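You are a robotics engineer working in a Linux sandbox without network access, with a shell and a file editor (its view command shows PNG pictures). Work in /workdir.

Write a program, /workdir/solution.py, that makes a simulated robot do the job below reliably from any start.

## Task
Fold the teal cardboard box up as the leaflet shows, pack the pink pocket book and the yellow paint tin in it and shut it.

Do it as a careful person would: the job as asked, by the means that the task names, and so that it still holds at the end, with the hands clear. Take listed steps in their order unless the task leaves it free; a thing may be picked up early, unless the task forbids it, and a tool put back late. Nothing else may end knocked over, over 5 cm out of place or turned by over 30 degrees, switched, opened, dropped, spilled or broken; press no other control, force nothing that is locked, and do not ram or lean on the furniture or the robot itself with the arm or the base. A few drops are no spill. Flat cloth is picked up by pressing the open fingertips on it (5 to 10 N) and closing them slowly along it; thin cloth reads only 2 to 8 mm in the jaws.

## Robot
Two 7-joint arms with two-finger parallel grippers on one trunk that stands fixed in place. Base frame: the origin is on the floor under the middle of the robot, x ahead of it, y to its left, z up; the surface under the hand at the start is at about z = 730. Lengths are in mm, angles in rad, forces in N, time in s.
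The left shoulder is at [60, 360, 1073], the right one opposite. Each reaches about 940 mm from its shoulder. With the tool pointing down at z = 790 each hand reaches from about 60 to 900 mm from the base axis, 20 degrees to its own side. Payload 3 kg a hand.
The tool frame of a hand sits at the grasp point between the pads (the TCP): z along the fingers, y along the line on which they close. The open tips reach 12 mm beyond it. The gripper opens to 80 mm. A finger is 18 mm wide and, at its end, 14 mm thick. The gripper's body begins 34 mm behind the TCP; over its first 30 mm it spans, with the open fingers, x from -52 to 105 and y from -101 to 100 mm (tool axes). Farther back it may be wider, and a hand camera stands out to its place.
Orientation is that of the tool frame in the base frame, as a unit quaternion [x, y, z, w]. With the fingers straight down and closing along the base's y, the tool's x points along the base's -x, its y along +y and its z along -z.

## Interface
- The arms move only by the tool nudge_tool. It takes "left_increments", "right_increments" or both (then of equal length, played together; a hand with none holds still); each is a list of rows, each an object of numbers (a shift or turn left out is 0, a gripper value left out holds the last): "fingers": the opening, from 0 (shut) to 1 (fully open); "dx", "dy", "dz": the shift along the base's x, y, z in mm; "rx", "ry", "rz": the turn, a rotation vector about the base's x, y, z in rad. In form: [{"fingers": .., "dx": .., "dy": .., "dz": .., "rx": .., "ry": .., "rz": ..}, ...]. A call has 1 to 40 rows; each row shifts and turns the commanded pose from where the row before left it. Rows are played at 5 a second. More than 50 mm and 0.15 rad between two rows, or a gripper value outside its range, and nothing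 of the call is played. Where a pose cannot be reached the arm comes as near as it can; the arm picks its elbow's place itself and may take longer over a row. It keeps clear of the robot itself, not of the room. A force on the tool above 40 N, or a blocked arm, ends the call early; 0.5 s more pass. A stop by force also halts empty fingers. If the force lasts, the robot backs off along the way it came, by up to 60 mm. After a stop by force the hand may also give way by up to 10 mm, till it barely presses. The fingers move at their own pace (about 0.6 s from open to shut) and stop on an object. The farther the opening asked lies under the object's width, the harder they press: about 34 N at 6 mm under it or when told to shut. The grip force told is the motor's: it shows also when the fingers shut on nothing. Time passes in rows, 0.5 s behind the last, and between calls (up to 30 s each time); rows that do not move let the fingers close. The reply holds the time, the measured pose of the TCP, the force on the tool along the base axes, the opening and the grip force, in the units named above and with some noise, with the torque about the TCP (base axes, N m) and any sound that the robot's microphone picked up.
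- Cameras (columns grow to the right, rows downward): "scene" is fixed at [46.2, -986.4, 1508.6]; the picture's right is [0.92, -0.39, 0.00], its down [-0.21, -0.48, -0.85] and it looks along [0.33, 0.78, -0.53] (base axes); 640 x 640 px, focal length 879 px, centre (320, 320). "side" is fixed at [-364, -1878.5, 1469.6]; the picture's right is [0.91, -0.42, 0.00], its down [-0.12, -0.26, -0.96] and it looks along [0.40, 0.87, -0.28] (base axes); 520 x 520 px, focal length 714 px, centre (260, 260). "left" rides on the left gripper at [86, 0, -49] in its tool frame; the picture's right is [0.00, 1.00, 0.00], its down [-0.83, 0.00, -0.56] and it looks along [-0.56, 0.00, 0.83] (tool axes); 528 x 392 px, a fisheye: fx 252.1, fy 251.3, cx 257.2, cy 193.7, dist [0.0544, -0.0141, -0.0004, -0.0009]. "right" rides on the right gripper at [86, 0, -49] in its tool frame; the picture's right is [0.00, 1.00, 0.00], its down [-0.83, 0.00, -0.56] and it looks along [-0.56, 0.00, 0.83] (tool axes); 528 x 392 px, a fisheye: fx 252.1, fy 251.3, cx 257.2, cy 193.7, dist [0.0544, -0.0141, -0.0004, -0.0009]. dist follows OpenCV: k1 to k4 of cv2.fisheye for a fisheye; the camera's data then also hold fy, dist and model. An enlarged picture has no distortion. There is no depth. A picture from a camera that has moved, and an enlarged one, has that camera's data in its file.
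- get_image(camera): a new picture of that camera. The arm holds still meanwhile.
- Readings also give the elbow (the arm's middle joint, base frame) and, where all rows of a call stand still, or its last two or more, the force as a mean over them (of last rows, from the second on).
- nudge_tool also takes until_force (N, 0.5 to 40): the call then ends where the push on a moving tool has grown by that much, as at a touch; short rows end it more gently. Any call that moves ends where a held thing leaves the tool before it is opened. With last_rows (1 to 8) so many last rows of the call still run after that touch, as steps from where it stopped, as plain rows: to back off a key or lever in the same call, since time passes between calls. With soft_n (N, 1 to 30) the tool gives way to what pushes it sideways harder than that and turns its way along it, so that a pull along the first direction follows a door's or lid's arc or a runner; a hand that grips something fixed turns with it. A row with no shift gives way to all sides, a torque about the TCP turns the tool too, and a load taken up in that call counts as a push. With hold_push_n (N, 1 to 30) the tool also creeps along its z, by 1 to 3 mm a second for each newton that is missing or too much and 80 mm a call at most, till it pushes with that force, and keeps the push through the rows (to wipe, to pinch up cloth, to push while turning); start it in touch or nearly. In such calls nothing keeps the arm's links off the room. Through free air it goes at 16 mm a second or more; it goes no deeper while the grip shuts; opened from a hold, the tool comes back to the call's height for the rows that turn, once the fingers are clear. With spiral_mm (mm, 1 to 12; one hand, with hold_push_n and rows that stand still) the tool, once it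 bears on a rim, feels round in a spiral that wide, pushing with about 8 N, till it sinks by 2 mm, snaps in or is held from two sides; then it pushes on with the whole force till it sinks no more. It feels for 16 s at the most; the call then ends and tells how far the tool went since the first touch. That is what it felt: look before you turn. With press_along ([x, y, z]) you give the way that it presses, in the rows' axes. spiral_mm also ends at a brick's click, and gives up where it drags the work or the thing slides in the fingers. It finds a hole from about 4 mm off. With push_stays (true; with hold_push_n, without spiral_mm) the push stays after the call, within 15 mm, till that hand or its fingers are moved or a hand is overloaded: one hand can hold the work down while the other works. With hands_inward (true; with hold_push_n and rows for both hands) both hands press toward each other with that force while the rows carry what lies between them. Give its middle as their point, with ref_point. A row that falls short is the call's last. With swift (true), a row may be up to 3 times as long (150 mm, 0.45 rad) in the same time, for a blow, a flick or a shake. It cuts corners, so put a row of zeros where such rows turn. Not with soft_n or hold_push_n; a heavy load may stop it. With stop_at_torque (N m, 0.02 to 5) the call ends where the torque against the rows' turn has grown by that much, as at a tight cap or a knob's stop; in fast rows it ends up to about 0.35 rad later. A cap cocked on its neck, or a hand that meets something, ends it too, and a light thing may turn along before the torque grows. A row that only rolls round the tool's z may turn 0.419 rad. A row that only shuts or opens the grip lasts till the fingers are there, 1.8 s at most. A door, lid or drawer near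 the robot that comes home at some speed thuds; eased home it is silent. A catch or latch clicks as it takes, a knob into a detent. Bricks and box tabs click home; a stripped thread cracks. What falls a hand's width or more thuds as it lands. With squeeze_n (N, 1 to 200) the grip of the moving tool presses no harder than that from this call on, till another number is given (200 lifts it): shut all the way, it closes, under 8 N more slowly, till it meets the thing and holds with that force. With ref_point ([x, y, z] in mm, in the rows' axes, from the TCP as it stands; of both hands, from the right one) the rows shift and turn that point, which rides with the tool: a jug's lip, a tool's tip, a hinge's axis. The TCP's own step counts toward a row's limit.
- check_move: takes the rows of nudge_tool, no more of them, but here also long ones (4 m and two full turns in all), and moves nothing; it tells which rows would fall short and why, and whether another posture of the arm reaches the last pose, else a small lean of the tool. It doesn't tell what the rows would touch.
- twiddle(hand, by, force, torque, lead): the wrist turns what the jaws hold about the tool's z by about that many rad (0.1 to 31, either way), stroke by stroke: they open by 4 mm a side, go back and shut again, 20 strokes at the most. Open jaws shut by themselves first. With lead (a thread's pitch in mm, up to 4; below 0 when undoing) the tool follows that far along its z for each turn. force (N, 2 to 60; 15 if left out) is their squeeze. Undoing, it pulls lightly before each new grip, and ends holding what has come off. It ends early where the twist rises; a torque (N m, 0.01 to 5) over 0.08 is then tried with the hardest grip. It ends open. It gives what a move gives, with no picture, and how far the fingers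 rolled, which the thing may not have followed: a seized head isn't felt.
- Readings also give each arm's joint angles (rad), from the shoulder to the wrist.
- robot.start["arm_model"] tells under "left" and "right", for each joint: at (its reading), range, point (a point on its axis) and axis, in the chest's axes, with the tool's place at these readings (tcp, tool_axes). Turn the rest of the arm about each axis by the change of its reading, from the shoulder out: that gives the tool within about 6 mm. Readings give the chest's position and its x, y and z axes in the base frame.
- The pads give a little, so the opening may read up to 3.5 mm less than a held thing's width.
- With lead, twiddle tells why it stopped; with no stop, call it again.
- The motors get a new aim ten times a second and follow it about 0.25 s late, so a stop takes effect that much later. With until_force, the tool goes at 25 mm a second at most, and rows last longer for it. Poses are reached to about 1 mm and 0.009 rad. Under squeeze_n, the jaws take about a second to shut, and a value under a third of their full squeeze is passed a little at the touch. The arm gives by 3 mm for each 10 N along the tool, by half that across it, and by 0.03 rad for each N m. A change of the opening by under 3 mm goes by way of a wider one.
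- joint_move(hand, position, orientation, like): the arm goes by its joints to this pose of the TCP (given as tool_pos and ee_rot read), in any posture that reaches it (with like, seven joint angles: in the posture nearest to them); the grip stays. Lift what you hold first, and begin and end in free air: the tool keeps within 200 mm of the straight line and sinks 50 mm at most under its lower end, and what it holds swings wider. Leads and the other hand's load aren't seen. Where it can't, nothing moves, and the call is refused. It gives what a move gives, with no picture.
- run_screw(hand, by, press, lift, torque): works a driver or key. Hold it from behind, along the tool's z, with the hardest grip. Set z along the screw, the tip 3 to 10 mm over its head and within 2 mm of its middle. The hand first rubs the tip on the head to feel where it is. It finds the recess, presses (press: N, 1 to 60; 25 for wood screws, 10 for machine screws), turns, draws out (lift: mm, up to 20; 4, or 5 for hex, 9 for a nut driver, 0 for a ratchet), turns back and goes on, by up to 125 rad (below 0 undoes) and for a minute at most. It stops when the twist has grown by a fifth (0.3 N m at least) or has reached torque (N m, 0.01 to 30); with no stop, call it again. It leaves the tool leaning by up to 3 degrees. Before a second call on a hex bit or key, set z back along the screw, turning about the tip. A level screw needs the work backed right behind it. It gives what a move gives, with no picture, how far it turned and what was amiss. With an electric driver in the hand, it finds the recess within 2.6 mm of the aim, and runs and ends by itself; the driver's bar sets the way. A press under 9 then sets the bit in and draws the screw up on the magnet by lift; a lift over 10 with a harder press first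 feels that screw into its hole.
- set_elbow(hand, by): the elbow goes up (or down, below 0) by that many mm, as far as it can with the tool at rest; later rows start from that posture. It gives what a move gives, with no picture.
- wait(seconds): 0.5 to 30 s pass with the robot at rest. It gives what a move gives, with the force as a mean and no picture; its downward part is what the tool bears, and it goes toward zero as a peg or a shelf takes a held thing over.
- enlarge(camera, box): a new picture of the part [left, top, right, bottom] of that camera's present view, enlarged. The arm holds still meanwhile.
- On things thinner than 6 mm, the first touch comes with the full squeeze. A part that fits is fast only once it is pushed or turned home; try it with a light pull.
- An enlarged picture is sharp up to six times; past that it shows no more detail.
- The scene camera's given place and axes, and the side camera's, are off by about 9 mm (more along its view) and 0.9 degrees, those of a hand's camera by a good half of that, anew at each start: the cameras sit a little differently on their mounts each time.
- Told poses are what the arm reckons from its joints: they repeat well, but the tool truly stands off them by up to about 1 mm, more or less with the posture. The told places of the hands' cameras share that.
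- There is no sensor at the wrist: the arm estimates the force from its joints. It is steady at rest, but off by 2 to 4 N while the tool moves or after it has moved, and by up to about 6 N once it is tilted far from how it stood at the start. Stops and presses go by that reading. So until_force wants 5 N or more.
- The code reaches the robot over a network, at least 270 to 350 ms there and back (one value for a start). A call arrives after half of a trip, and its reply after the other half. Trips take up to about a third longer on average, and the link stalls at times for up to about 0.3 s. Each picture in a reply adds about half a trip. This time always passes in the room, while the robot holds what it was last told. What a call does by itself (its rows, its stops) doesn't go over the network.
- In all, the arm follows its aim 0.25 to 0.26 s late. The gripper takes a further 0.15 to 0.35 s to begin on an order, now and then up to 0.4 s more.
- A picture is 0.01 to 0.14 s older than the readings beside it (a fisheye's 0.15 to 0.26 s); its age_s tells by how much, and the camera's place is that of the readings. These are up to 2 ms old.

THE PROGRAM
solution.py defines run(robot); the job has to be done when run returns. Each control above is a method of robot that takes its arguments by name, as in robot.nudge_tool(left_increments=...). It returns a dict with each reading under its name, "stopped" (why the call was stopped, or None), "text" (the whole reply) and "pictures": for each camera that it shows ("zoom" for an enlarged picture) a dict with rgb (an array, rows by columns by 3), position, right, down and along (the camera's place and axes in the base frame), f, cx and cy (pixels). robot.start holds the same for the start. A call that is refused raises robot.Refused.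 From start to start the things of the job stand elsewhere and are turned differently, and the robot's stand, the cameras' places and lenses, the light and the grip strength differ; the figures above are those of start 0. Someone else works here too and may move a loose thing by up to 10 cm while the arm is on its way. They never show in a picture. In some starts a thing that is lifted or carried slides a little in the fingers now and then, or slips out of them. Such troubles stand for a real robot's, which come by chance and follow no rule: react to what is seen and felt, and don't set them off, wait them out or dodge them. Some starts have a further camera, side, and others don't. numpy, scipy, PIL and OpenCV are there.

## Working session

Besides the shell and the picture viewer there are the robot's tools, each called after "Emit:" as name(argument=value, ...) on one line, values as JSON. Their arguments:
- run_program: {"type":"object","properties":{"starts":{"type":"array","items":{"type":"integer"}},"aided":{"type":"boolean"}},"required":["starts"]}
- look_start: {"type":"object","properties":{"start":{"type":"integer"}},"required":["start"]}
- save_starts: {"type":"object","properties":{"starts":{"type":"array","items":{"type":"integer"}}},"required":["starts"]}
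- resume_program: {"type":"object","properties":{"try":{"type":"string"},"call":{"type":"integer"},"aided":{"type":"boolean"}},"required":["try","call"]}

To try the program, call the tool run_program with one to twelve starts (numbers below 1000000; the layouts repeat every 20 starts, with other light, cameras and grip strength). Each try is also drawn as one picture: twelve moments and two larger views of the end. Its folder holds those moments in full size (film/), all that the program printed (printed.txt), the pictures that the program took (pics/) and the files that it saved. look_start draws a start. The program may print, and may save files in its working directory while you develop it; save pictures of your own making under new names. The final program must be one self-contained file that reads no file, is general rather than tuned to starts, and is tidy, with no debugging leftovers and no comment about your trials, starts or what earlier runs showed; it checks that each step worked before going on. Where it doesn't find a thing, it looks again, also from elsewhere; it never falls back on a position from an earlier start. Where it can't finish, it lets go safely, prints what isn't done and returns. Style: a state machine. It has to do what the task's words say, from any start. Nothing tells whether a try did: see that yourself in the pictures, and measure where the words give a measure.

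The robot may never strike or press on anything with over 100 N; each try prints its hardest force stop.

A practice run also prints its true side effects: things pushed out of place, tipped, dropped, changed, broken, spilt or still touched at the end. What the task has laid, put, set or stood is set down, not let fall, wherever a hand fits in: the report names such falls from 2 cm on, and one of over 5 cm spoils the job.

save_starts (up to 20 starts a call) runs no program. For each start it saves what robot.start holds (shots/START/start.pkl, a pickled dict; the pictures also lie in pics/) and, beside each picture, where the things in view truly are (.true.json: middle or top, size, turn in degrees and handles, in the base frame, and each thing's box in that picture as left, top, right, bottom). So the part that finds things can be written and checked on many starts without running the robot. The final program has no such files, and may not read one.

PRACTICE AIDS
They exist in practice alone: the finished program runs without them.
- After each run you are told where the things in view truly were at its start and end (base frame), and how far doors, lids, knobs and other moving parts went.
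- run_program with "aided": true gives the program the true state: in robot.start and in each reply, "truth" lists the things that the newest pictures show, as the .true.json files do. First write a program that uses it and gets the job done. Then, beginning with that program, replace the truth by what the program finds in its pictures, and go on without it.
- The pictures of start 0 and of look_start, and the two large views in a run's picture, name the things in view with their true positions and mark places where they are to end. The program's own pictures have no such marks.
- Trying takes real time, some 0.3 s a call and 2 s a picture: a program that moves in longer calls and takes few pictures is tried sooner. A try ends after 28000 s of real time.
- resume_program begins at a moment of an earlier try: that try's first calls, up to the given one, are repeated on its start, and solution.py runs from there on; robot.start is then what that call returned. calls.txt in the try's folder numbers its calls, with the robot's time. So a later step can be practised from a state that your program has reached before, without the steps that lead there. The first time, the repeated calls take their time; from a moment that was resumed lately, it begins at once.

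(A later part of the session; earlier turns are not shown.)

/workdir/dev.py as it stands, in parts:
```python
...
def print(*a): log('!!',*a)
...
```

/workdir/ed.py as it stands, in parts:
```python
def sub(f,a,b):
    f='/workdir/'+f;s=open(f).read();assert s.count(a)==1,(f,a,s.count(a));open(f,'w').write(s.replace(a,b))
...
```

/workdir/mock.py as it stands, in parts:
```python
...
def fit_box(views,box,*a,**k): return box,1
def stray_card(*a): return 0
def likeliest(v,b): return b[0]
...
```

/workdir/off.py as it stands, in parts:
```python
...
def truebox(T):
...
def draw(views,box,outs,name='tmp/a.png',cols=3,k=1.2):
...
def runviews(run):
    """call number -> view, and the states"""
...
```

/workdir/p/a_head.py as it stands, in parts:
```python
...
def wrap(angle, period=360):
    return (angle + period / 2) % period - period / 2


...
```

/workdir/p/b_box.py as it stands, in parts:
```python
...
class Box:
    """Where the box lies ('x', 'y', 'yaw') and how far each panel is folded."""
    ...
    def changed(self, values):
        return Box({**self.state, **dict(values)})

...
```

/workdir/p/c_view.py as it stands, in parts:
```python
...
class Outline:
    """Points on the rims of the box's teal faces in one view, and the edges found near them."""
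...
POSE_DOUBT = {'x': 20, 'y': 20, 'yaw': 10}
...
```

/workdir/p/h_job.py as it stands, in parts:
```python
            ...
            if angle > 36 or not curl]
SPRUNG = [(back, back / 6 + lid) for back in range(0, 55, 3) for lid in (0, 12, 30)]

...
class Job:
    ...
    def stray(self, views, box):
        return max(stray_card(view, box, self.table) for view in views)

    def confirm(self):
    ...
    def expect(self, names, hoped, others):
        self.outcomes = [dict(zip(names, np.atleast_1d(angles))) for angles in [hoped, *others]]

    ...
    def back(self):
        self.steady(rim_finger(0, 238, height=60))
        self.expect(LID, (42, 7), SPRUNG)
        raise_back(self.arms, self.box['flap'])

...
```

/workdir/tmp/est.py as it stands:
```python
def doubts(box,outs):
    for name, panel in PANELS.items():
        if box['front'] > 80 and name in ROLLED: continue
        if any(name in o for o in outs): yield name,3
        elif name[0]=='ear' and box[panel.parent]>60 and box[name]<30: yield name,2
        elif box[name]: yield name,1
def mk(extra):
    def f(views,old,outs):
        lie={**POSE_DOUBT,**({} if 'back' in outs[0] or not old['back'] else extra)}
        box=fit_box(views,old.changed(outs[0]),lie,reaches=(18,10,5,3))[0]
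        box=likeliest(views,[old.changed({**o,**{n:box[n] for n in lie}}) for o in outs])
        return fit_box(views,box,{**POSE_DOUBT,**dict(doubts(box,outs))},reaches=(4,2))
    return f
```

```bash
cd /workdir && cat build.py ed.py b.sh s.sh c.sh bk.py; cat dev.py | head -120
```

```text
"""build.py [final] [from=RUN:CALL] [until=STATE,..] [limit=n] [x=file]"""
import sys,glob,pickle,base64
o=dict(a.split('=') if '=' in a else (a,1) for a in sys.argv[1:])
s=''.join(open(f).read() for f in sorted(glob.glob('/workdir/p/*.py')))
if 'final' not in o:
    saved=None;n=0
    if 'from' in o:
        d,n=o['from'].split(':');n=int(n);f=open(glob.glob('/workdir/runs/%s*'%d if '_' not in d else '/workdir/runs/'+d)[0]+'/states.pkl','rb')
        try:
            while True:
                k,st=pickle.load(f)
                if k==n: saved=base64.b64encode(pickle.dumps(st)).decode()
        except EOFError: pass
        assert saved
    s+='\nSAVED=%r\nN0=%d\nUNTIL=%r\nLIMIT=%s\n'%(saved,n,o.get('until','').split(','),o.get('limit',9))+open('/workdir/dev.py').read()
    if 'x' in o: s+=open('/workdir/src/%s.py'%o['x']).read()
open('/workdir/solution.py','w').write(s);compile(s,'solution.py','exec')
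def sub(f,a,b):
    f='/workdir/'+f;s=open(f).read();assert s.count(a)==1,(f,a,s.count(a));open(f,'w').write(s.replace(a,b))
def between(f,a,b,new):
    f='/workdir/'+f;s=open(f).read();assert s.count(a)==1,(f,a,s.count(a));i=s.index(a);j=s.index(b,i+len(a)) if b else len(s);open(f,'w').write(s[:i]+new+s[j:])
A,B,C,D,E,F,G,H=['p/%s.py'%n for n in 'a_head b_box c_view d_room e_arms f_fold g_pack h_job'.split()]
#!/bin/bash
# b.sh RUN : only what is unusual
cd /workdir; ./s.sh $1 | python3 -c "
import sys,re
for l in sys.stdin:
    head,rest=l.split(':',1);o=[];seen=set()
    for t in re.split(r' (?=\d+[A-Z]{3})',rest.strip()):
        n=re.match(r'\d+([^>({ ]*)',t)[1];t=t.replace('{left}','',0 if 'ROLL' not in t else 9).replace('{touch}','',1).replace('{cc}','').replace(' !! The box is folded, packed and shut.',' OK')
        big=[e for e in re.findall(r'\(([+-][\d.]+)\)',t) if abs(float(e))>9]
        if '{' in t or '!!' in t or big or 'halt' in t or 'Error' in t or 'SHUT' in n or (n in seen and not re.match('SIDE|FIND',n)): o.append(t)
        seen.add(n)
    print(head[5:],*o)"
#!/bin/bash
# s.sh RUNGLOB [fromcall] : terse summary of the logs
cd /workdir; for d in runs/$1*; do echo -n "#### ${d#runs/} $(tail -1 $d/calls.txt | cut -d' ' -f1-2):"; grep -E '^==|^!!|##|^   (seen|table|spot)|^halted|Error|^  File' $d/log.txt | python3 -c "
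import sys,re
last={};n=0;N=int('${2:-0}')
for l in sys.stdin:
    l=l.rstrip()
    if l.startswith('=='): n=int(l.split()[1])
    if l.startswith('   seen'):
        o=[]
        for k,v,e in re.findall(r'(\w+)=(-?[\d.]+)(\([^)]*\))?',l):
            if e and (abs(float(e[1:-1]))<(2.5 if k in('x','y') else 1 if k=='ya' else 8 if float(v)==0 else 4) or k in('to','in')): e=''
            if e or abs(float(v)-last.get(k,0))>(8 if k[0]=='e' else 5) and k not in('to','in'): o.append('%s%.0f%s'%('' if not e and k[0] in'ew' else k,float(v),e))
            last[k]=float(v)
        if n>=N and o: print('>'+','.join(o),end='')
    elif n<N or 'INSPECT' in l: pass
    elif l.startswith('=='): print(' '+re.sub(r' t=\d+|[][,\x27 ]|None|pocket|paint','',l[3:].replace('-1','-').replace('[1','[+').replace(' 1]','+')).strip(),end='')
    elif '##' in l:
        m=re.search(r'limit at (\d+)',l)
        print('{%s}'%(m[1]+'N' if m else 'left' if 'left the tool' in l else 'touch' if 'as much' in l else 'c'*l.count('click') if 'click' in l else l.split()[0]+l[l.index('##')+2:][:130]),end='')
    elif l.startswith('   spot'):
        m=re.search(r'in box \[(.*?)\] yaw (\S+)',l);print('(%.0f,%.0f,%.0f)'%(*map(float,m[1].split()[:2]),float(m[2])),end='')
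    elif l.startswith('   table'): pass
    else: print(' '+l[:150].replace('. Looking again.',''),end='')
print()"; done
#!/bin/bash
# c.sh RUN from to : the log between two calls
cd /workdir; awk -v a=$2 -v b=$3 '/^  [0-9]/{n=$1} n>=a && n<=b' runs/$1/log.txt | cut -c1-${W:-230}
import glob,kin,re,sys
for d in sorted(glob.glob('runs/%s*'%sys.argv[1])):
    L=open(d+'/log.txt').read();o=[]
    for m in re.finditer(r'== (\d+) t=\d+ BACK',L):
        r=next((r for n,k,r in kin.load(d) if r['n']>int(m[1]) and n=='wait'),{})
        T={t['name'][19:]:t.get('now') for t in r.get('truth',[])};o.append('%s/%s'%(T.get('back wall'),T.get('lid')))
    print(d[-3:],*o,end=' | ')


# ================================================================ development harness
import pickle,base64,time,traceback,builtins
np.set_printoptions(precision=1,suppress=True,linewidth=220)
LOG=open('log.txt','w');TRACE=open('trace.pkl','wb');STATES=open('states.pkl','wb')
def log(*a): builtins.print(*a,file=LOG,flush=True)
def print(*a): log('!!',*a)
def short(n): return n[:2] if isinstance(n,str) else n[0][0]+''.join('NF'[(n[1]+1)//2])+(''.join('fb'[(n[2]+1)//2]) if len(n)>2 else '')
def truebox(T):
    T={k.replace('teal cardboard box','').strip() or 'box':v for k,v in T.items()}
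    if 'box' not in T: return None
    b=T['box'];M={'left side':(-81.5,0),'right side':(81.5,0),'front wall':(0,-76.6),'back wall':(0,76.7)}
    if abs(T.get('back wall',{}).get('now',9))<2:
        M['lid']=(0,124.6)
        if abs(T.get('lid',{}).get('now',9))<2: M['lid flap']=(0,267.6)
    if abs(T.get('front wall',{}).get('now',9))<1: M['wall top']=(0,-124.6);M['inner wall']=(0,-131.3)
    a=np.array([0j]+[complex(*M[k]) for k in M if k in T]);q=np.array([complex(*b['centre'][:2])]+[complex(*T[k]['pivot'][:2]) for k in M if k in T])
    e=np.sum((q-q.mean())*np.conj(a-a.mean()))+3000*np.exp(1j*np.radians(b['yaw']));e/=abs(e);o=q.mean()-e*a.mean()
    st={'x':o.real,'y':o.imag,'yaw':np.degrees(np.angle(e))};m=1 if e.real>0 else -1
    N={'front wall':'front','wall top':'top','inner wall':'inner','back wall':'back','lid':'lid','lid flap':'flap'}
    for w,s in(('left',-m),('right',m)): N.update({w+' side':('side',s),w+' front ear':('ear',s,-1),w+' back ear':('ear',s,1),w+' lid wing':('wing',s)})
    for k,n in N.items():
        if k in T: st[n]=T[k]['now']
    st['tilt']=b['tilt'];st['z']=b['centre'][2]-731
    return st
class Halt(BaseException): pass
class Spy:
    def __init__(s,robot):
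        s.robot=robot;s.start=robot.start;s.Refused=robot.Refused;s.n=N0;s.T={};s.tb={};s.shown={};s.job=None;s.note(robot.start)
    def note(s,r):
        T={t['name']:t for t in r.get('truth',[])};s.T.update(T);s.tb.update(truebox(T) or {})
    def __getattr__(s,name):
        def call(**k):
            r=getattr(s.robot,name)(**k);s.n+=1;s.note(r);A=s.job.arms
            pickle.dump((name,k,{**{a:b for a,b in r.items() if a!='pictures'},'n':s.n}),TRACE);TRACE.flush()
            if name in('nudge_tool','wait','set_elbow','joint_move'):
                A.readings.update(r);o='  %d'%s.n
                for h in(FRONT,BACK):
                    if k.get('hand')==A.arm(h): o+=' JM %s %s dq %.2f t%.0f'%(k['hand'],vec(*r[k['hand']+'_joint angles']),np.abs(vec(*k['like'])-r[k['hand']+'_joint angles']).max(),r['clock'])
                    if A.arm(h)+'_increments' in k or np.abs(A.force(h)).max()>5:
                        o+=' %s%s e%s F%s w%.0f'%('fb'[h>0],np.round(A.measured(h).place).astype(int),A.measured(h).place-A.aimed(h).place,np.round(A.force(h)).astype(int),A.measured(h).width)
                ch={n:v for n,v in s.tb.items() if abs(v-s.shown.get(n,0))>.9};s.shown.update(ch)
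                ex=[l for l in r['text'].split('\n') if not l.startswith(('left_','right_','left joints','right joints','clock','chest','head','stops so','hardest','taken'))]
                log(re.sub(r'\[ +','[',re.sub(r'(?<=\S)  +',' ',o)),'|',*['%s=%.*f'%(short(n),n in('back','lid') and abs(v)<10,v) for n,v in ch.items()],*['## '+l[:170] for l in ex if l])
            return r
        return call
def plain(o):
    if isinstance(o,Item): return ('@item',o.name)
    if isinstance(o,State): return ('@state',o.name)
    if isinstance(o,Box): return ('@box',o.state)
    if isinstance(o,tuple) and hasattr(o,'_fields'): return ('@nt',type(o).__name__,tuple(map(plain,o)))
    if isinstance(o,dict): return type(o)({plain(k):plain(v) for k,v in o.items()})
    if isinstance(o,(list,tuple,set)): return type(o)(map(plain,o))
    return o
def unplain(o):
    if isinstance(o,tuple) and o and isinstance(o[0],str) and o[0][0]=='@':
        return {'@item':lambda:BOOK if o[1]==BOOK.name else TIN,'@state':lambda:State[o[1]],'@box':lambda:Box(o[1]),'@nt':lambda:globals()[o[1]](*map(unplain,o[2]))}[o[0]]()
    if isinstance(o,dict): return type(o)({unplain(k):unplain(v) for k,v in o.items()})
    if isinstance(o,(list,tuple,set)): return type(o)(map(unplain,o))
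    return o
_fit=fit_box
def fit_box(views,box,doubt,*a,**k):
    t=time.process_time();b,share=_fit(views,box,doubt,*a,**k)
    log('    fit %d share %.2f moved %.1f (%.1fs)'%(len(doubt),share,distance(b,box),time.process_time()-t));return b,share
_stray=stray_card
def stray_card(*a):
    s=_stray(*a)
    if s>600: log('!! stray',s)
    return s
def snap(job,tag,cam='scene',at=(0,0,20),half=150):
    from PIL import Image
    A=job.arms;c=A.call('get_image',camera=cam)['pictures'][cam];d=job.box.to_base(vec(*at))-c['position'];z=d@c['along']
    k=half*c['f']/z;W=c['rgb'].shape[1];u=np.clip(d@c['right']/z*c['f']+c['cx'],k,W-k);v=np.clip(d@c['down']/z*c['f']+c['cy'],k,W-k)
    Image.fromarray(A.call('enlarge',camera=cam,box=[int(u-k),int(v-k),int(u+k),int(v+k)])['pictures']['zoom']['rgb']).save('s%03d_%s.png'%(A.robot.n,tag))
def run(robot):
    global JOB
    spy=Spy(robot);step=Step(State.SURVEY)
    if SAVED:
        step,J,A=unplain(pickle.loads(base64.b64decode(SAVED)));spy.start={**A['readings'],**robot.start}
    JOB=job=spy.job=Job(spy)
    if SAVED: vars(job).update(J);vars(job.arms).update(A);job.attempts[step]-=1
    def wrapped(state):
        f=getattr(job,state.name.lower())
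        def g(*a):
            A={k:v for k,v in vars(job.arms).items() if k!='robot'};A['readings']={k:v for k,v in A['readings'].items() if k not in('pictures','truth')}
            pickle.dump((spy.n,plain((Step(state,a),{k:v for k,v in vars(job).items() if k!='arms' and not callable(v)},A))),STATES);STATES.flush()
            log('== %d t=%.0f %s %s'%(spy.n,job.arms.readings['clock'],state.name,[getattr(x,'name',x) for x in a] or ''))
            if state.name in UNTIL or (state.name not in('INSPECT','FIND') and job.attempts[Step(state,a)]>LIMIT+2*(state.name in('SIDE','SLIDE','PLACE'))): raise Halt
            r=f(*a);b=job.box
            if state.name in('INSPECT','SURVEY'):
                T=spy.tb
                log('   seen',*['%s=%.1f'%(short(n),v)+('(%+.1f)'%wrap(v-T[n]) if n in T and abs(wrap(v-T[n]))>(.6 if n in('x','y','yaw') else 1.5) else '') for n,v in b.state.items() if v or abs(T.get(n,0))>2],'elb',np.round(vec(*job.arms.readings['left_elbow'])[1]),np.round(vec(*job.arms.readings['right_elbow'])[1]))
                if state.name=='SURVEY': log('   table',vec(*job.table[:4]),'goal',work_pose(b,job.table).origin,[(s and (s.place[:2],round(s.yaw),s.whole)) for s in job.spots.values()])
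            if state.name=='FIND':
                s=job.spots[a[0]];t=spy.T.get({BOOK:'pink ',TIN:'yellow '}[a[0]]+a[0].name)
                log('   spot',s.place,'in box',b.from_base(s.place),'yaw %.1f'%wrap(s.yaw-b['yaw'],180),t and ('err',s.place[:2]-t['centre'][:2],round(wrap(s.yaw-t['yaw'],180),1),t['tilt']))
            return r
        setattr(job,state.name.lower(),g)
    for state in State:
        if state is not State.DONE: wrapped(state)
    try:
        if 'experiment' in globals(): experiment(job)
        else: job.run(step)
    except Halt: log('halted')
    except Exception: log(traceback.format_exc())
```

```bash
cd /workdir && ./c.sh 091_start86 196 230; echo; ./c.sh 091_start89 218 240; for s in 83 90; do echo; grep -n -A22 ' BACK' runs/091_start$s/log.txt | cut -c1-220 | tail -14; done
```

```text
  198 JM right [-0.1 0.1 0.5 2.5 -0.1 0.6 -1.1] dq 0.01 t468 |
  199 JM left [0.3 0.1 0.1 2.5 -0. 0.6 -1.1] dq 0.02 t471 |
  200 f[96 -84 96] e[0.1 0.1 -0.1] F[0 1 1] w80 b[-9 324 75] e[-0.5 -0.2 0.3] F[1 0 0] w12 |
    fit 3 share 0.79 moved 1.2 (0.1s)
  203 f[97 -79 62] e[0.6 0.4 5.6] F[-2 -1 17] w80 | z=1
  204 f[97 -79 62] e[1.3 -0.1 5.7] F[-1 -1 16] w80 b[-10 120 228] e[-1.2 -0.3 0.3] F[1 2 1] w12 | y=-52 ba=66 li=15 fl=26 eFf=91 eFb=88 ti=1 z=2
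  205 f[97 -79 62] e[1.3 -0.1 5.8] F[-1 -1 17] w80 b[-10 26 220] e[-1. 0.1 0.6] F[1 -1 1] w12 | ba=90 li=17 fl=25 eFb=90 z=1
  206 f[97 -79 62] e[1.3 -0. 5.8] F[-1 -1 16] w80 |
  207 f[97 -79 62] e[1.4 0.1 5.8] F[0 -1 16] w80 b[-9 287 223] e[-0.3 -1.2 0.4] F[1 0 0] w12 | ba=40 li=4.1 fl=21 eFf=90 eFb=86 ti=0 z=0
== 207 t=497 INSPECT 
  208 f[456 -129 79] e[-0.5 -0. -0.8] F[-1 0 1] w80 |
  209 f[490 -150 210] e[0.3 -0.1 0.4] F[2 0 1] w80 b[488 150 210] e[-1.7 0.2 0.5] F[1 -1 -2] w80 |
    fit 3 share 0.38 moved 5.6 (0.2s)
    fit 8 share 0.54 moved 4.0 (0.1s)
!! stray 650
   seen fr=89.5 to=88.0 in=91.0 ba=39.5 li=8.9(+4.9) fl=21.6 sN=89.0 eNf=89.5 eNb=85.7 sF=89.0 eFf=89.5 eFb=87.1 x=360.2(+0.8) y=-50.3(+1.3) ya=0.7 elb 323.0 -324.0
== 211 t=502 OPEN 
  212 JM right [-0.1 -0. 0.5 2.5 0. 0.7 -1.1] dq 0.34 t507 |
  213 JM left [-0.1 -0. 0.5 2.5 0. 0.7 -1.1] dq 0.28 t508 |
  214 f[96 -84 97] e[-0.4 -0.2 -0. ] F[0 -1 0] w80 b[1 156 234] e[0.9 -0.3 0.2] F[0 1 -1] w50 |
    fit 3 share 0.52 moved 0.9 (0.1s)
!! stray 4425
!! Could not lay the lid open: the box seems to have moved. Looking again.
== 216 t=511 INSPECT 
  217 f[490 -150 212] e[0.4 -0.5 0.3] F[1 -1 0] w80 b[491 150 211] e[1.1 0.3 -0.7] F[-1 0 1] w80 |
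    fit 3 share 0.55 moved 0.4 (0.2s)
    fit 8 share 0.54 moved 0.5 (0.1s)
   seen fr=89.5 to=88.0 in=91.0 ba=39.5 li=9.1(+5.1) fl=21.9 sN=89.0 eNf=89.5 eNb=85.9 sF=89.0 eFf=89.5 eFb=87.1 x=360.0(+0.6) y=-50.0(+1.6) ya=0.7 elb 324.0 -324.0
== 219 t=514 OPEN 
  220 JM right [-0. -0. 0.5 2.5 0. 0.7 -1.1] dq 0.31 t517 |
  221 JM left [-0. -0. 0.5 2.4 0. 0.7 -1.1] dq 0.27 t518 |
  222 f[96 -85 96] e[0.1 -1.1 -0.8] F[2 1 1] w80 b[0 157 233] e[0.1 1. -0.5] F[-1 0 0] w50 |
    fit 3 share 0.54 moved 1.1 (0.1s)
!! stray 5900
!! Could not lay the lid open: the box seems to have moved. Looking again.
== 224 t=520 INSPECT 
  225 f[490 -150 212] e[-0.3 -0.5 0.2] F[1 0 1] w80 b[489 150 212] e[-0.9 -0.2 -0. ] F[0 -1 0] w80 |
    fit 3 share 0.52 moved 0.8 (0.2s)
    fit 8 share 0.56 moved 1.0 (0.1s)
   seen fr=89.5 to=88.0 in=91.0 ba=39.2 li=9.1(+5.1) fl=22.4 sN=89.0 eNf=89.5 eNb=86.0 sF=89.0 eFf=89.5 eFb=87.1 x=359.9 y=-50.2(+1.4) ya=0.7 elb 324.0 -324.0
== 227 t=524 OPEN 
  228 JM right [0. -0. 0.4 2.4 0. 0.7 -1.1] dq 0.27 t526 |
  229 JM left [-0. -0. 0.5 2.5 0. 0.7 -1.1] dq 0.25 t528 |
  230 f[96 -84 97] e[-0.5 -0.1 0.8] F[0 0 1] w80 b[0 156 234] e[0.5 -0.3 0.2] F[1 -1 0] w50 |
    fit 3 share 0.52 moved 1.1 (0.1s)
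!! stray 6050
!! Could not lay the lid open: the box seems to have moved. Looking again.
== 232 t=530 INSPECT 

  218 f[95 -77 62] e[-1. 1.8 5.8] F[0 -1 11] w80 b[-10 120 227] e[-0.9 -0.2 0.3] F[1 3 1] w12 | fr=90 ba=67 li=13 fl=25 eFb=88 ti=1 z=2
  219 f[95 -77 62] e[-0.9 1.8 5.8] F[0 0 13] w80 b[-10 26 220] e[-0.6 -0.5 0.7] F[2 4 1] w12 | ba=90 li=16 eFb=90 z=1
  220 f[95 -77 62] e[-0.8 1.8 5.8] F[0 -1 12] w80 |
  221 f[95 -77 62] e[-0.8 2. 5.9] F[0 -1 12] w80 b[-9 288 223] e[-0.9 -0.5 0.7] F[2 3 1] w12 | fr=89 ba=41 li=3.8 fl=21 eFb=86 ti=0 z=0
== 221 t=530 INSPECT 
  222 b[578 130 80] e[-2.1 -1.9 -0.3] F[0 0 -3] w80 |
  223 b[488 149 210] e[-1.6 -1.3 -0.4] F[0 -1 -2] w80 |
  224 f[490 -149 211] e[-0.3 0.9 0.9] F[-2 -3 1] w80 b[488 148 210] e[-1.9 -1.8 0. ] F[1 -2 -1] w80 |
    fit 3 share 0.51 moved 4.9 (0.2s)
    fit 8 share 0.71 moved 4.2 (0.1s)
   seen fr=89.5 to=88.0 in=91.0 ba=39.6 li=8.6(+4.9) fl=22.2 sN=89.0 eNf=89.5 eNb=86.9 sF=89.0 eFf=89.5 eFb=85.4 x=485.1(+0.7) y=50.9(-1.7) ya=180.9 elb 323.0 -324.0
== 226 t=536 OPEN 
  227 JM left [-0. -0. 0.5 2.5 0. 0.7 -1.1] dq 0.29 t541 |
  228 JM right [0.1 -0. 0.4 2.5 0. 0.7 -1.1] dq 0.13 t542 |
  229 f[96 -84 97] e[0.2 -0.1 0.6] F[1 0 -1] w80 b[0 156 234] e[0.2 -0.1 0.3] F[0 2 2] w50 |
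    fit 3 share 0.56 moved 1.2 (0.1s)
!! stray 3975
!! Could not lay the lid open: the box seems to have moved. Looking again.
== 231 t=544 INSPECT 
  232 f[490 -150 211] e[-0.1 0.1 -0.2] F[2 -2 1] w80 b[490 150 211] e[-0.1 0.3 -0.5] F[0 -2 -2] w80 |
    fit 3 share 0.69 moved 0.2 (0.2s)
    fit 8 share 0.70 moved 0.8 (0.1s)
   seen fr=89.5 to=88.0 in=91.0 ba=39.3 li=8.7(+5.0) fl=22.5(+1.6) sN=89.0 eNf=89.5 eNb=86.9 sF=89.0 eFf=89.5 eFb=85.4 x=485.1(+0.7) y=51.7(-0.9) ya=181.0 elb 324.0 -324.0
== 234 t=547 OPEN 
  235 JM left [-0. -0. 0.5 2.5 0. 0.7 -1.1] dq 0.30 t550 |
  236 JM right [0.1 -0. 0.4 2.4 -0. 0.7 -1.1] dq 0.13 t551 |
  237 f[96 -84 97] e[0. -0.3 0.3] F[0 0 -2] w80 b[0 157 233] e[0.2 0.4 0. ] F[0 2 1] w50 |
    fit 3 share 0.56 moved 0.6 (0.1s)
!! stray 3550
!! Could not lay the lid open: the box seems to have moved. Looking again.
== 239 t=553 INSPECT 
  240 f[490 -150 211] e[0.3 -0.3 -0.1] F[-1 -2 1] w80 b[490 150 211] e[-0.1 -0.1 -0.1] F[2 -1 -3] w80 |
    fit 3 share 0.72 moved 0.3 (0.2s)
    fit 8 share 0.72 moved 0.7 (0.1s)
   seen fr=89.5 to=88.0 in=91.0 ba=39.2(-1.5) li=9.1(+5.4) fl=22.8(+1.9) sN=89.0 eNf=89.5 eNb=86.9 sF=89.0 eFf=89.5 eFb=85.4 x=485.1(+0.7) y=51.3(-1.3) ya=180.9 elb 324.0 -324.0
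== 242 t=556 OPEN 

248-== 216 t=519 INSPECT 
249-  217 b[491 135 80] e[1. 2.1 -0.5] F[0 0 -1] w80 |
250-  218 b[491 152 210] e[0.9 2.5 0.5] F[0 0 -2] w80 |
251-  219 f[491 -150 211] e[0.9 0.5 0.6] F[-2 0 1] w80 b[491 152 210] e[0.8 2.4 0.3] F[0 0 0] w80 |
252-    fit 3 share 0.53 moved 0.9 (0.2s)
253-    fit 8 share 0.75 moved 2.4 (0.1s)
254-   seen fr=89.5 to=88.0 in=91.0 ba=42.0 li=3.0 fl=20.1 sN=89.0 eNf=89.5 eNb=85.5 sF=89.0 eFf=89.5 eFb=86.1 x=392.8 y=53.9(-1.5) ya=-180.3 elb 324.0 -324.0
255-== 221 t=524 OPEN 
256-  222 JM left [-0. -0. 0.5 2.5 -0. 0.7 -1.1] dq 0.27 t529 |
257-  223 JM right [0. -0. 0.4 2.5 0. 0.7 -1.1] dq 0.22 t530 |
258-  224 f[96 -84 97] e[0.3 -0.6 0.6] F[1 0 0] w80 b[0 161 231] e[-0.4 -0.3 0.2] F[0 0 -1] w50 |
259-    fit 3 share 0.66 moved 0.7 (0.1s)
260-  227 f[97 -79 62] e[1.2 0.4 5.7] F[-2 -2 17] w80 |
261-  228 f[97 -78 62] e[1.5 0.5 5.7] F[0 -1 15] w80 b[1 138 22] e[0.6 -0.1 -0.6] F[-1 0 1] w50 | ba=4.6 li=0.9 eNb=86

252-  221 f[98 -79 62] e[1.6 -0.4 5.1] F[0 -2 14] w80 b[-8 289 223] e[0.5 0.7 0.4] F[0 0 0] w12 | ba=41 fl=21 eFb=85 z=0 li=3.9
253-== 221 t=529 INSPECT 
254-  222 f[494 -132 80] e[-0.4 -0.8 0.1] F[-1 0 -1] w80 | ya=-1
255-  223 f[490 -150 210] e[0. -0.4 0.4] F[1 -2 -3] w80 b[490 150 210] e[-0.3 0.2 -0.1] F[1 0 1] w80 |
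256-    fit 3 share 0.60 moved 1.2 (0.2s)
257-    fit 8 share 0.75 moved 2.0 (0.1s)
258-   seen fr=89.5 to=88.0 in=91.0 ba=41.3 li=3.9 fl=20.7 sN=89.0 eNf=89.5 eNb=84.7 sF=89.0 eFf=89.5 eFb=85.2 x=399.5(+0.6) y=-51.5(+1.3) ya=-0.4 elb 324.0 -324.0
259-== 225 t=533 OPEN 
260-  226 JM right [-0.1 -0. 0.5 2.5 0. 0.7 -1.1] dq 0.30 t538 |
261-  227 JM left [0. -0. 0.4 2.4 0. 0.7 -1.1] dq 0.18 t539 |
262-  228 f[96 -84 97] e[0.2 -0.3 0.8] F[-2 -2 -1] w80 b[0 161 231] e[-0.5 -0.1 -0.6] F[1 0 1] w50 |
263-    fit 3 share 0.69 moved 1.0 (0.1s)
264-  231 f[96 -78 62] e[0.3 0.6 5.5] F[-4 0 16] w80 | z=1
265-  232 f[97 -78 62] e[0.7 0.5 5.6] F[-3 -1 15] w80 b[-1 138 22] e[-0.6 0.4 -0.4] F[0 0 0] w50 | ba=4.5 z=0 li=0.7
```

```bash
cd /workdir && cat bench.py off.py; ls runs/091_start86/pics | tail -8; cat kin.py | head -30
```

```text
"""bench.py variant... : inspections of recorded runs, estimated offline"""
import os;os.environ['OMP_NUM_THREADS']=os.environ['OPENBLAS_NUM_THREADS']='1'
from off import *
from multiprocessing import Pool
cv2.setNumThreads(1)
ROLLED = {'front': 89.5, 'top': 88, 'inner': 91, ('side', NEAR): 89, ('side', FAR): 89,('ear', NEAR, FRONT): 89.5, ('ear', FAR, FRONT): 89.5}
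def short(n): return n[:2] if isinstance(n,str) else n[0][0]+''.join('NF'[(n[1]+1)//2])+(''.join('fb'[(n[2]+1)//2]) if len(n)>2 else '')
exec(open('/workdir/tmp/est.py').read())
def cases(run):
    V,S=runviews(run);ends=[s[0] for s in S[1:]]+[9999]
    for (n,(step,J,A)),e in zip(S,ends):
        if step[2][0][1]!='INSPECT': continue
        ks=[k for k in V if n<k<=e]
        if len(ks)==2: yield n,[V[k]() for k in ks],Box(J['box'][1]),J['outcomes']
def one(a):
    run,name=a;f=eval(name);o=[];last=None;lastv=None
    for n,vs,box,outs in cases(run):
        if last: box=last.changed({k:box[k] for k in POSE_DOUBT})
        moved={k for x in outs for k in x}
        def err(b,vs): T=truebox(vs[1].T);return {k:wrap(b[k]-T[k]) for k in T if k not in('top','inner') and (b['back']<15 or k in('back','lid','x','y','yaw'))}
        b,share=f(vs,box,outs);o.append((run[-2:],n,0,err(b,vs),moved,share))
        if lastv and moved: b2,share=f(lastv,box,outs);o.append((run[-2:],n,1,err(b2,lastv),moved,share))
        last,lastv=b,vs
    return o
if __name__=='__main__':
    runs=sorted(os.path.basename(d) for d in glob.glob('/workdir/runs/'+os.environ.get('R','08[13]*')))
    for name in sys.argv[1:]:
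        with Pool(int(os.environ.get('J',4))) as p: R=sum(p.map(one,[(r,name) for r in runs]),[])
        print('##',name,len(R),'min share %.2f'%min(r[5] for r in R))
        for k in(0,1):
            E={}
            for r in R:
                if r[2]==k:
                    for n,e in r[3].items(): E.setdefault(n,[]).append((abs(e),e,r[0],r[1]))
            if k==0: print(' ',*['%s %.1f/%+.0f'%(short(n),np.sqrt(np.mean([x[0]**2 for x in v])),max(v)[1]) for n,v in E.items()])
            bad=[(short(n),x) for n,v in E.items() for x in v if x[0]>(9 if k==0 else 14)]
            print('  undone' if k else '  done','bad',dict(Counter(n for n,x in bad)),*['%s:%s/%d%+.0f'%(n,x[2],x[3],x[1]) for n,x in sorted(bad,key=lambda b:-b[1][0])[:5]])
"""offline helpers"""
import pickle,glob,time,sys,os
sys.path.insert(0,"/workdir")
from PIL import Image
for f in('a_head','b_box','c_view','d_room'): exec(compile(open('/workdir/p/%s.py'%f).read(),f,'exec'))
np.set_printoptions(precision=2,suppress=True,linewidth=200)
Pose=namedtuple('Pose','place axes width')
def mkview(h,pic,r,mount=np.zeros(6)):
    return View(h,pic,Pose(vec(*r[h+'_tool_pos']),Rotation.from_quat(r[h+'_ee_rot']).as_matrix(),r[h+'_width']),mount)
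def truebox(T):
    T={k.replace('teal cardboard box','').strip() or 'box':v for k,v in T.items()}
    b=T['box'];M={'left side':(-81.5,0),'right side':(81.5,0),'front wall':(0,-76.6),'back wall':(0,76.7)}
    if abs(T.get('back wall',{}).get('now',9))<2:
        M['lid']=(0,124.6)
        if abs(T.get('lid',{}).get('now',9))<2: M['lid flap']=(0,267.6)
    if abs(T.get('front wall',{}).get('now',9))<1: M['wall top']=(0,-124.6);M['inner wall']=(0,-131.3)
    a=np.array([0j]+[complex(*M[k]) for k in M if k in T]);q=np.array([complex(*b['centre'][:2])]+[complex(*T[k]['pivot'][:2]) for k in M if k in T])
    e=np.sum((q-q.mean())*np.conj(a-a.mean()))+3000*np.exp(1j*np.radians(b['yaw']));e/=abs(e);o=q.mean()-e*a.mean()
    st={'x':o.real,'y':o.imag,'yaw':np.degrees(np.angle(e))};m=1 if e.real>0 else -1
    N={'front wall':'front','wall top':'top','inner wall':'inner','back wall':'back','lid':'lid','lid flap':'flap'}
    for w,s in(('left',-m),('right',m)): N.update({w+' side':('side',s),w+' front ear':('ear',s,-1),w+' back ear':('ear',s,1),w+' lid wing':('wing',s)})
    for k,n in N.items():
        if k in T: st[n]=T[k]['now']
    return st
def draw(views,box,outs,name='tmp/a.png',cols=3,k=1.2):
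    ims=[]
    for v,o in zip(views,outs):
        im=cv2.resize(np.clip(v.picture['rgb']*1.4,0,255).astype('u1'),None,fx=k,fy=k,interpolation=cv2.INTER_CUBIC)
        e=o.errors(box.frames())
        for t,n,x in zip(o.targets,o.normals,e):
            a=(t+.5)*k-.5;cv2.line(im,tuple((a*16).astype(int)),tuple(((a+n*x*10)*16).astype(int)),(255,0,0) if abs(x)>1.2 else (255,255,0),1,cv2.LINE_AA,4)
        ims.append(im)
    while len(ims)%cols: ims.append(ims[0]*0)
    Image.fromarray(np.vstack([np.hstack(ims[i:i+cols]) for i in range(0,len(ims),cols)])).save('/workdir/'+name)
import json,kin
def runviews(run):
    """call number -> view, and the states"""
    d='/workdir/runs/'+run;V={};r={};T={};S=[]
    f=open(d+'/states.pkl','rb')
    try:
        while True: S.append(pickle.load(f))
    except EOFError: pass
    M=S[-1][1][2]['mounts'];r=dict(S[0][1][2]['readings'])
    files=sorted(glob.glob(d+'/pics/*_left.png')+glob.glob(d+'/pics/*_right.png'));tr=kin.load(d)
    k=sum(1 for n,a,x in tr if n=='get_image' and a['camera'] in('left','right'));files=files[len(files)-k:]
    for n,a,x in tr:
        r={**r,**x};T={**T,**{t['name']:t for t in x.get('truth',[])}}
        if n=='get_image' and a['camera'] in('left','right'):
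            def mk(f=files.pop(0),h=a['camera'],r=r,T=T):
                p={k:np.array(v) if isinstance(v,list) else v for k,v in json.load(open(f[:-3]+'json')).items()};p['rgb']=np.array(Image.open(f).convert('RGB'))
                v=mkview(h,p,r,M[h]);v.T=T;v.file=f;return v
            V[x['n']]=mk
    return V,S
271_right.json
271_right.png
272_left.json
272_left.png
274_right.json
274_right.png
275_left.json
275_left.png
import numpy as np,pickle
from scipy.spatial.transform import Rotation as Rot
np.set_printoptions(precision=2,suppress=True,linewidth=200)
A=[0,0,0,82.5,-82.5,0,88];D=[333,0,316,0,384,0,0];AL=np.array([0,-1,1,1,-1,1,1])*np.pi/2
LO=np.array([-2.862,-1.728,-2.862,.105,-2.862,-.576,-3.648]);HI=np.array([2.862,1.728,2.862,3.037,2.862,3.124,2.077])
def std(h,q):
    s=1 if h=='right' else -1
    return np.array([s*q[0],q[1],s*q[2],-q[3],s*q[4],np.pi-q[5],s*q[6]])
def frames(h,q):
    T=np.eye(4);T[:3,3]=(60,-360 if h=='right' else 360,740);out=[]
    for a,d,al,t in zip(A,D,AL,std(h,q)):
        ca,sa,c,s=np.cos(al),np.sin(al),np.cos(t),np.sin(t)
        T=T@np.array([[c,-s,0,a],[s*ca,c*ca,-sa,-d*sa],[s*sa,c*sa,ca,d*ca],[0,0,0,1]]);out.append(T)
    out.append(T@np.array([[-1,0,0,0],[0,-1,0,0],[0,0,1,207],[0,0,0,1.]]))
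    return out
def ik(h,q,p,R,it=30,W=np.ones(7)):
    q=np.array(q,float);s=1 if h=='right' else -1;sg=np.array([s,1,s,-1,s,-1,s])
    for _ in range(it):
        F=frames(h,q);T=F[-1]
        e=np.r_[(p-T[:3,3])/1000,Rot.from_matrix(R@T[:3,:3].T).as_rotvec()]
        if np.abs(e).max()<1e-4:break
        J=np.array([np.r_[np.cross(f[:3,2],T[:3,3]-f[:3,3])/1000,f[:3,2]] for f in F[:7]]).T*sg*W
        q=np.clip(q+W*(J.T@np.linalg.solve(J@J.T+1e-5*np.eye(6),e)),LO,HI)
    return q,np.abs(e).max()
def load(d):
    out=[];f=open(d+'/trace.pkl','rb')
    while True:
        try: out.append(pickle.load(f))
        except EOFError: return out
```

```bash
cd /workdir && cat > tmp/t1.py <<'E'
import sys;sys.path.insert(0,'/workdir')
from off import *
V,S=runviews('091_start86')
vs=[V[k]() for k in (210,211,215,216)]
T=truebox(vs[1].T);b=Box(T);print({k:round(v,1) for k,v in T.items()})
draw(vs,b,[Outline(v,b,4) for v in vs],cols=2)
E
python3 tmp/t1.py; ls runs | tail -30
```

```text
{'x': np.float64(359.4), 'y': np.float64(-51.6), 'yaw': np.float64(0.3), 'front': 89.4, 'top': 87.5, 'inner': 91.6, 'back': 40.2, 'lid': 4.0, 'flap': 21.2, ('side', -1): 89.1, ('ear', -1, -1): 89.6, ('ear', -1, 1): 84.6, ('wing', -1): 0.4, ('side', 1): 89.1, ('ear', 1, -1): 89.6, ('ear', 1, 1): 86.1, ('wing', 1): 0.3}
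083_start67
083_start68
083_start70
083_start71
083_start72
083_start74
083_start76
083_start77
083_start79
084_start1000
084_start1001
084_start1002
084_start1003
084_start1006
084_start1008
084_start1012
084_start1014
084_start1018
084_start1019
085_start76
086_start76
087_start76
088_start94
088_start95
089_start95
090_start95
091_start83
091_start86
091_start89
091_start90
```

View /workdir/tmp/a.png

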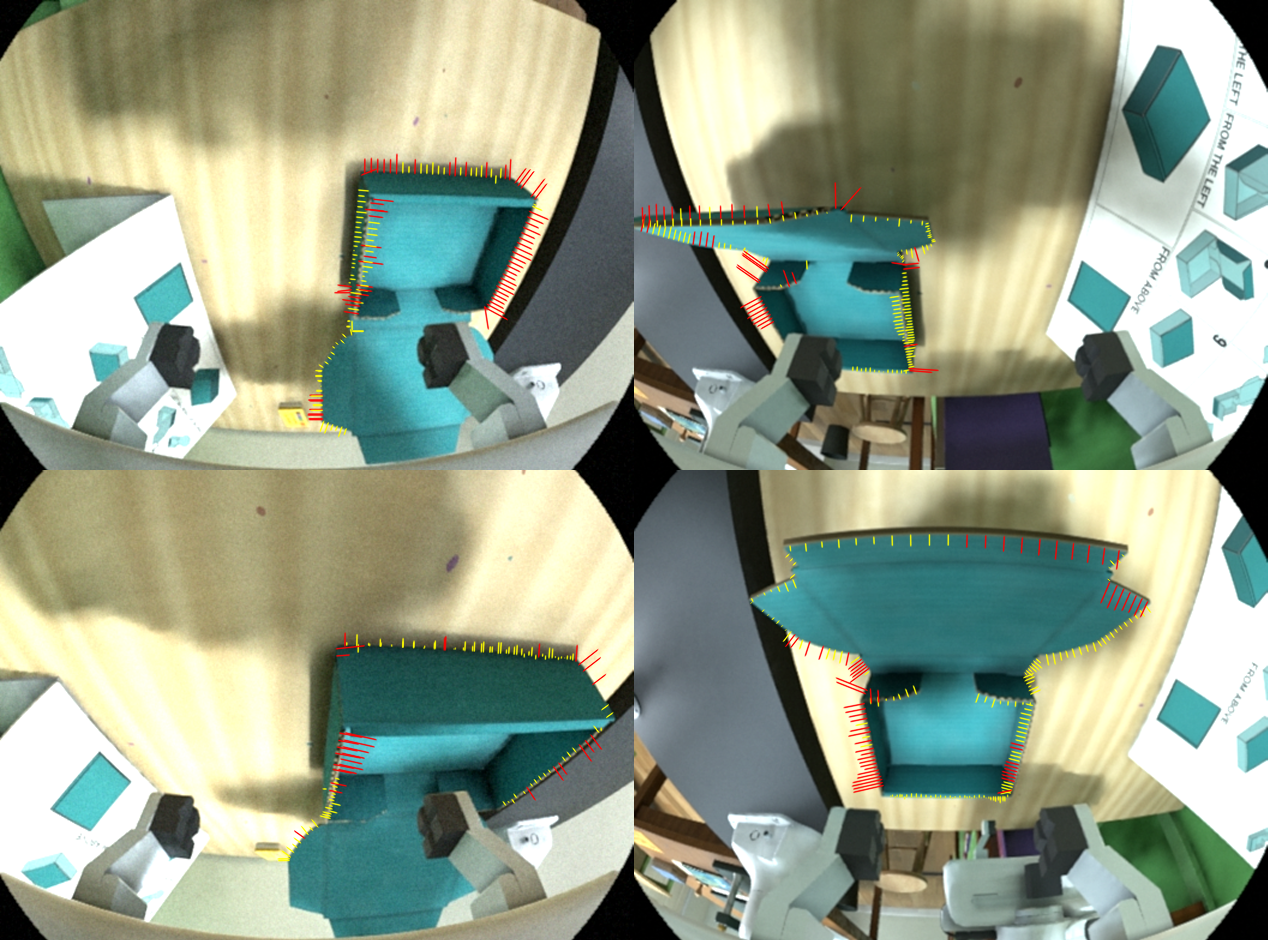

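```bash
cd /workdir && python3 - <<'E'
from ed import *
sub(H,"(back, back / 6 + lid)","(back, back / 10 + lid)")
sub(H,"self.expect(LID, (42, 7), SPRUNG)","self.expect(LID, (40.5, 4), SPRUNG)")
sub(H,"""        return max(stray_card(view, box, self.table) for view in views)
""",'''        """How much card shows beside the box. A lid that stands ajar is too near one camera to be foretold there."""
        areas = [stray_card(view, box, self.table) for view in views]
        return min(areas) if 13 < box['back'] + box['lid'] < 150 else max(areas)
''')
E
cat > tmp/t2.py <<'E'
import sys;sys.path.insert(0,'/workdir')
from off import *
LID=('back','lid');SPRUNG=[(back, back / 10 + lid) for back in range(0, 55, 3) for lid in (0, 12, 30)]
for run in '088_start94 088_start95 090_start95 091_start83 091_start86 091_start89 091_start90'.split():
    V,S=runviews(run);ends=[s[0] for s in S[1:]]+[9999];prev=None
    for (n,(step,J,A)),e in zip(S,ends):
        name=step[2][0][1]
        if name=='INSPECT' and prev=='BACK':
            vs=[V[k]() for k in V if n<k<=e];b0=Box(J['box'][1]);T=truebox(vs[1].T)
            for hoped in (40.5,4),(38,4),(43,4),(40.5,7):
                outs=[dict(zip(LID,a)) for a in [hoped]+SPRUNG];o=[]
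                for doubt in POSE_DOUBT,{**POSE_DOUBT,'back':2}:
                    box=fit_box(vs,b0.changed(outs[0]),doubt,reaches=(18,10,5,3))[0]
                    box=likeliest(vs,[b0.changed({**{k:box[k] for k in doubt},**x}) for x in outs])
                    box,share=fit_box(vs,box,{**POSE_DOUBT,'back':3,'lid':3,'flap':1},reaches=(4,2))
                    o+=['|']+['%+.1f'%wrap(box[k]-T[k]) for k in('x','y','yaw','back','lid')]+['%.2f'%share]
                print(run,hoped,T['back'],T['lid'],*o)
        prev=name
E
python3 tmp/t2.py
```

```text
088_start94 (40.5, 4) 38.7 7.9 | -0.3 -0.7 +0.5 -0.0 -0.1 0.60 | -0.3 +2.1 +0.3 +2.4 -2.3 0.65
088_start94 (38, 4) 38.7 7.9 | -0.3 +2.1 +0.3 +2.4 -2.4 0.63 | -0.3 +2.1 +0.3 +2.3 -2.3 0.64
088_start94 (43, 4) 38.7 7.9 | -0.3 +2.1 +0.3 +2.3 -2.3 0.64 | -0.3 +2.1 +0.3 +2.4 -2.3 0.64
088_start94 (40.5, 7) 38.7 7.9 | -0.3 +2.0 +0.3 +2.1 -1.9 0.65 | -0.3 +2.1 +0.3 +2.4 -2.4 0.64
088_start95 (40.5, 4) 34.6 12.8 | +0.4 -1.3 -0.2 +1.4 -1.2 0.81 | +0.4 -1.3 -0.1 -0.4 +1.2 0.83
088_start95 (38, 4) 34.6 12.8 | +0.4 -1.3 -0.1 -0.4 +1.1 0.82 | +0.4 -1.3 -0.1 -0.4 +1.2 0.82
088_start95 (43, 4) 34.6 12.8 | +0.4 -1.2 -0.1 +1.9 -1.8 0.81 | +0.4 -1.3 -0.1 -0.4 +1.2 0.83
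088_start95 (40.5, 7) 34.6 12.8 | +0.4 -1.3 -0.2 +0.9 -0.6 0.81 | +0.4 -1.3 -0.1 -0.3 +1.1 0.83Traceback (most recent call last):
  File "/workdir/tmp/t2.py", line 5, in <module>
    V,S=runviews(run);ends=[s[0] for s in S[1:]]+[9999];prev=None
        ~~~~~~~~^^^^^
  File "/workdir/off.py", line 43, in runviews
    M=S[-1][1][2]['mounts'];r=dict(S[0][1][2]['readings'])
      ~^^^^
IndexError: list index out of range
```

```bash
cd /workdir && sed -i "s/088_start94 088_start95 090_start95 //" tmp/t2.py && python3 tmp/t2.py
```

```text
091_start83 (40.5, 4) 40.6 4.1 | +0.2 -1.6 +0.0 +1.5 -1.3 0.74 | +0.2 -1.7 +0.0 +1.5 -1.3 0.74
091_start83 (38, 4) 40.6 4.1 | +0.2 -1.9 +0.1 +2.3 -5.1 0.56 | +0.2 -2.2 +0.0 -4.6 +7.1 0.59
091_start83 (43, 4) 40.6 4.1 | +0.2 -2.2 +0.0 -4.5 +6.9 0.57 | +0.2 -2.2 +0.0 -5.1 +7.7 0.56
091_start83 (40.5, 7) 40.6 4.1 | +0.2 -2.0 +0.0 -2.7 +4.4 0.62 | +0.2 -1.7 -0.0 +1.4 -1.1 0.66
091_start86 (40.5, 4) 40.2 4.0 | +0.9 +1.2 +0.4 +1.2 -0.9 0.63 | +0.9 +1.2 +0.4 +1.2 -0.9 0.64
091_start86 (38, 4) 40.2 4.0 | +0.7 +1.3 +0.6 -17.2 +26.4 0.48 | +0.7 +1.3 +0.6 -17.2 +26.3 0.49
091_start86 (43, 4) 40.2 4.0 | +0.8 +1.3 +0.4 +0.7 +3.1 0.53 | +0.8 +1.3 +0.4 +0.8 +3.0 0.54
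091_start86 (40.5, 7) 40.2 4.0 | +0.8 +1.3 +0.4 -0.7 +4.9 0.54 | +0.8 +1.2 +0.4 -0.5 +4.6 0.55
091_start89 (40.5, 4) 40.7 3.7 | +0.6 -1.7 -0.1 +1.2 -1.1 0.85 | +0.6 -1.7 -0.1 +1.2 -1.1 0.85
091_start89 (38, 4) 40.7 3.7 | +0.6 -1.7 -0.1 +1.1 -1.0 0.82 | +0.6 -1.7 -0.1 +1.1 -1.0 0.82
091_start89 (43, 4) 40.7 3.7 | +0.8 -1.7 -0.1 -0.0 +3.5 0.70 | +0.8 -1.7 -0.1 +0.3 +3.1 0.70
091_start89 (40.5, 7) 40.7 3.7 | +0.7 -1.6 -0.1 -0.8 +4.6 0.71 | +0.7 -1.7 -0.1 -0.8 +4.5 0.70
091_start90 (40.5, 4) 40.9 3.8 | +0.6 +0.6 +0.4 -0.1 +0.6 0.72 | +0.7 +1.3 +0.3 +0.4 +0.0 0.75
091_start90 (38, 4) 40.9 3.8 | +0.8 +1.4 +0.2 +1.6 -3.9 0.62 | +0.6 +0.2 +0.4 -1.4 +2.2 0.59
091_start90 (43, 4) 40.9 3.8 | +0.5 -0.0 +0.4 -0.7 +1.0 0.70 | +0.7 +0.2 +0.4 -1.4 +2.2 0.60
091_start90 (40.5, 7) 40.9 3.8 | +0.6 +0.2 +0.4 -1.2 +1.8 0.65 | +0.7 +0.2 +0.4 -1.4 +2.1 0.60
```

```bash
cd /workdir && cat mg.py; python3 mg.py 091; ./s.sh 091_start86; ./s.sh 091_start90
```

```text
"""real margins per kind of step: arm gap (without hands) / wall / shelf"""
import kin,clear,numpy as np,sys,re,glob
from scipy.spatial.distance import cdist
N=np.array(clear.cloud('left',np.zeros(7),0)[1]);K=np.isin(N,('fore','bulge','l6','wrist','pilot'))
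def gp(a,b): return min((cdist(a[K,:3],b[:,:3])-a[K,3:]-b[:,3]).min(),(cdist(a[~K,:3],b[K,:3])-a[~K,3:]-b[K,3]).min())
for d in sorted(sum((glob.glob('/workdir/runs/%s*'%a) for a in sys.argv[1:]),[])):
    L=open(d+'/log.txt').read();m=re.search(r'table \[ *([\d.]+)',L)
    if not m: continue
    near=float(m[1]);lid='L' if abs(float(re.search(r'ya=(\S+?)[ (]',L)[1]))<90 else 'R'
    S=[(int(m[1]),m[2][:3]+''.join('-+'[x[0]!='-'] for x in re.findall(r'-?\b1\b',m[3]))[:m[2]in('WING','EAR')]) for m in re.finditer(r'^== (\d+) t=\d+ (\w+)(.*)',L,re.M) if m[2]!='INSPECT'];o={}
    for n,k,r in kin.load(d):
        if 'left_width' not in r or n=='get_image': continue
        s=[x for x in S if x[0]<r['n']][-1][1]
        a=clear.cloud('left',r['left_joint angles'],r['left_width'])[0];c=clear.cloud('right',r['right_joint angles'],r['right_width'])[0]
        v=gp(a,c),541-(a[:,1]+a[:,3]).max(),(np.hypot(np.maximum(0,near+205-c[:,0]),np.maximum(0,c[:,1]+340))-c[:,3]+14*(N=='fore')).min()+8
        o[s]=np.minimum(o.get(s,999),v)
    print(d[-11:].replace('_start',' '),lid,int(near),*['%s:%s'%(s,''.join('%s%.0f'%x for x in zip('gws',v) if x[1]<30 or s[:3]=='WIN')) for s,v in o.items() if min(v)<30 or s[:3]=='WIN'])
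091 83 R 240 PLA:s30 SID:g25 ROL:g11 BAC:g18s29 WIN-:g45w78s59 WIN+:g35w77s90 FLA:g18 SHU:w29
091 86 L 189 PLA:g5 SID:g23 ROL:g12s26 BAC:g17
091 89 R 336 SID:g24 ROL:g11 BAC:g28s26
091 90 L 240 SID:g25 ROL:g10 BAC:g26 WIN-:g70w80s69 WIN+:g36w78s63 FLA:g17 FIN:g28 CAR:w18
#### 091_start86 235 534.8: 0SURVEY>x430,y-12,ya5 12PLACE->x358,y-27,ya-1 24SIDE->sN52(+5.1) 40SIDE+>sN53(+5.6),sF78 55SIDE->sN87 68SIDE+>sF86 82EAR+->85 93EAR++>87 103EAR-+>86 115EAR-->85 126ROLL{cc}>fr90,y-15 152LATCH 161PLACE0154>y-144 172PRISE>fl21 186PLACE054>x360,y-51 197BACK !! stray 650>ba40,li9(+4.9) 211OPEN !! stray 4425 !! Could not lay the lid open: the box seems to have moved>li9(+5.1) 219OPEN !! stray 5900 !! Could not lay the lid open: the box seems to have moved>li9(+5.1) 227OPEN !! stray 6050 !! Could not lay the lid open: the box seems to have moved>li9(+5.1) 235OPEN halted
#### 091_start90 389 991.7: 0SURVEY>x473,ya17 12PLACE->x400,y-30,ya2 24SIDE->sN44 40SIDE+>sF78 55SIDE->sN86 68SIDE+>sF85,eFf-1(+4.9),eFb-2(+4.5) 81EAR+->87,eFb-2(+4.0) 92EAR++>86 102EAR-+>85 114EAR-->85 125ROLL{40N}{left}{cc}{40N}{40N}>fr90,y-12 155PLACE0>x403,y-28 165LATCH 174PLACE0154>y-141 186PRISE>fl22 200PLACE054>y-52 211BACK>ba41 225OPEN>ba2 238PLACE-154>y-147 249WING->94 265WING+>94 282FLAP>fl78 295PLACE054>x405,y-50 307FINDbook(-76,476,7) 311SLIDEbook 315FINDbook(-21,455,7) 318CARRYbook{touch} 329FINDbook(1,-31,-0) 332FINDtin(270,466,-72) 334CARRYtin{left} !! Could not carry the paint tin: it slipped out of the fingers 346FINDtin(224,397,-60) 350CARRYtin{touch} 360FINDtin(1,44,-0) 366SHUT>ba85,li93,fl79(-6.7),eNb85(-4.7),eFb85(-4.8),y-57(-2.9),ya1(+1.3) !! The box is folded, packed and shut.
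```

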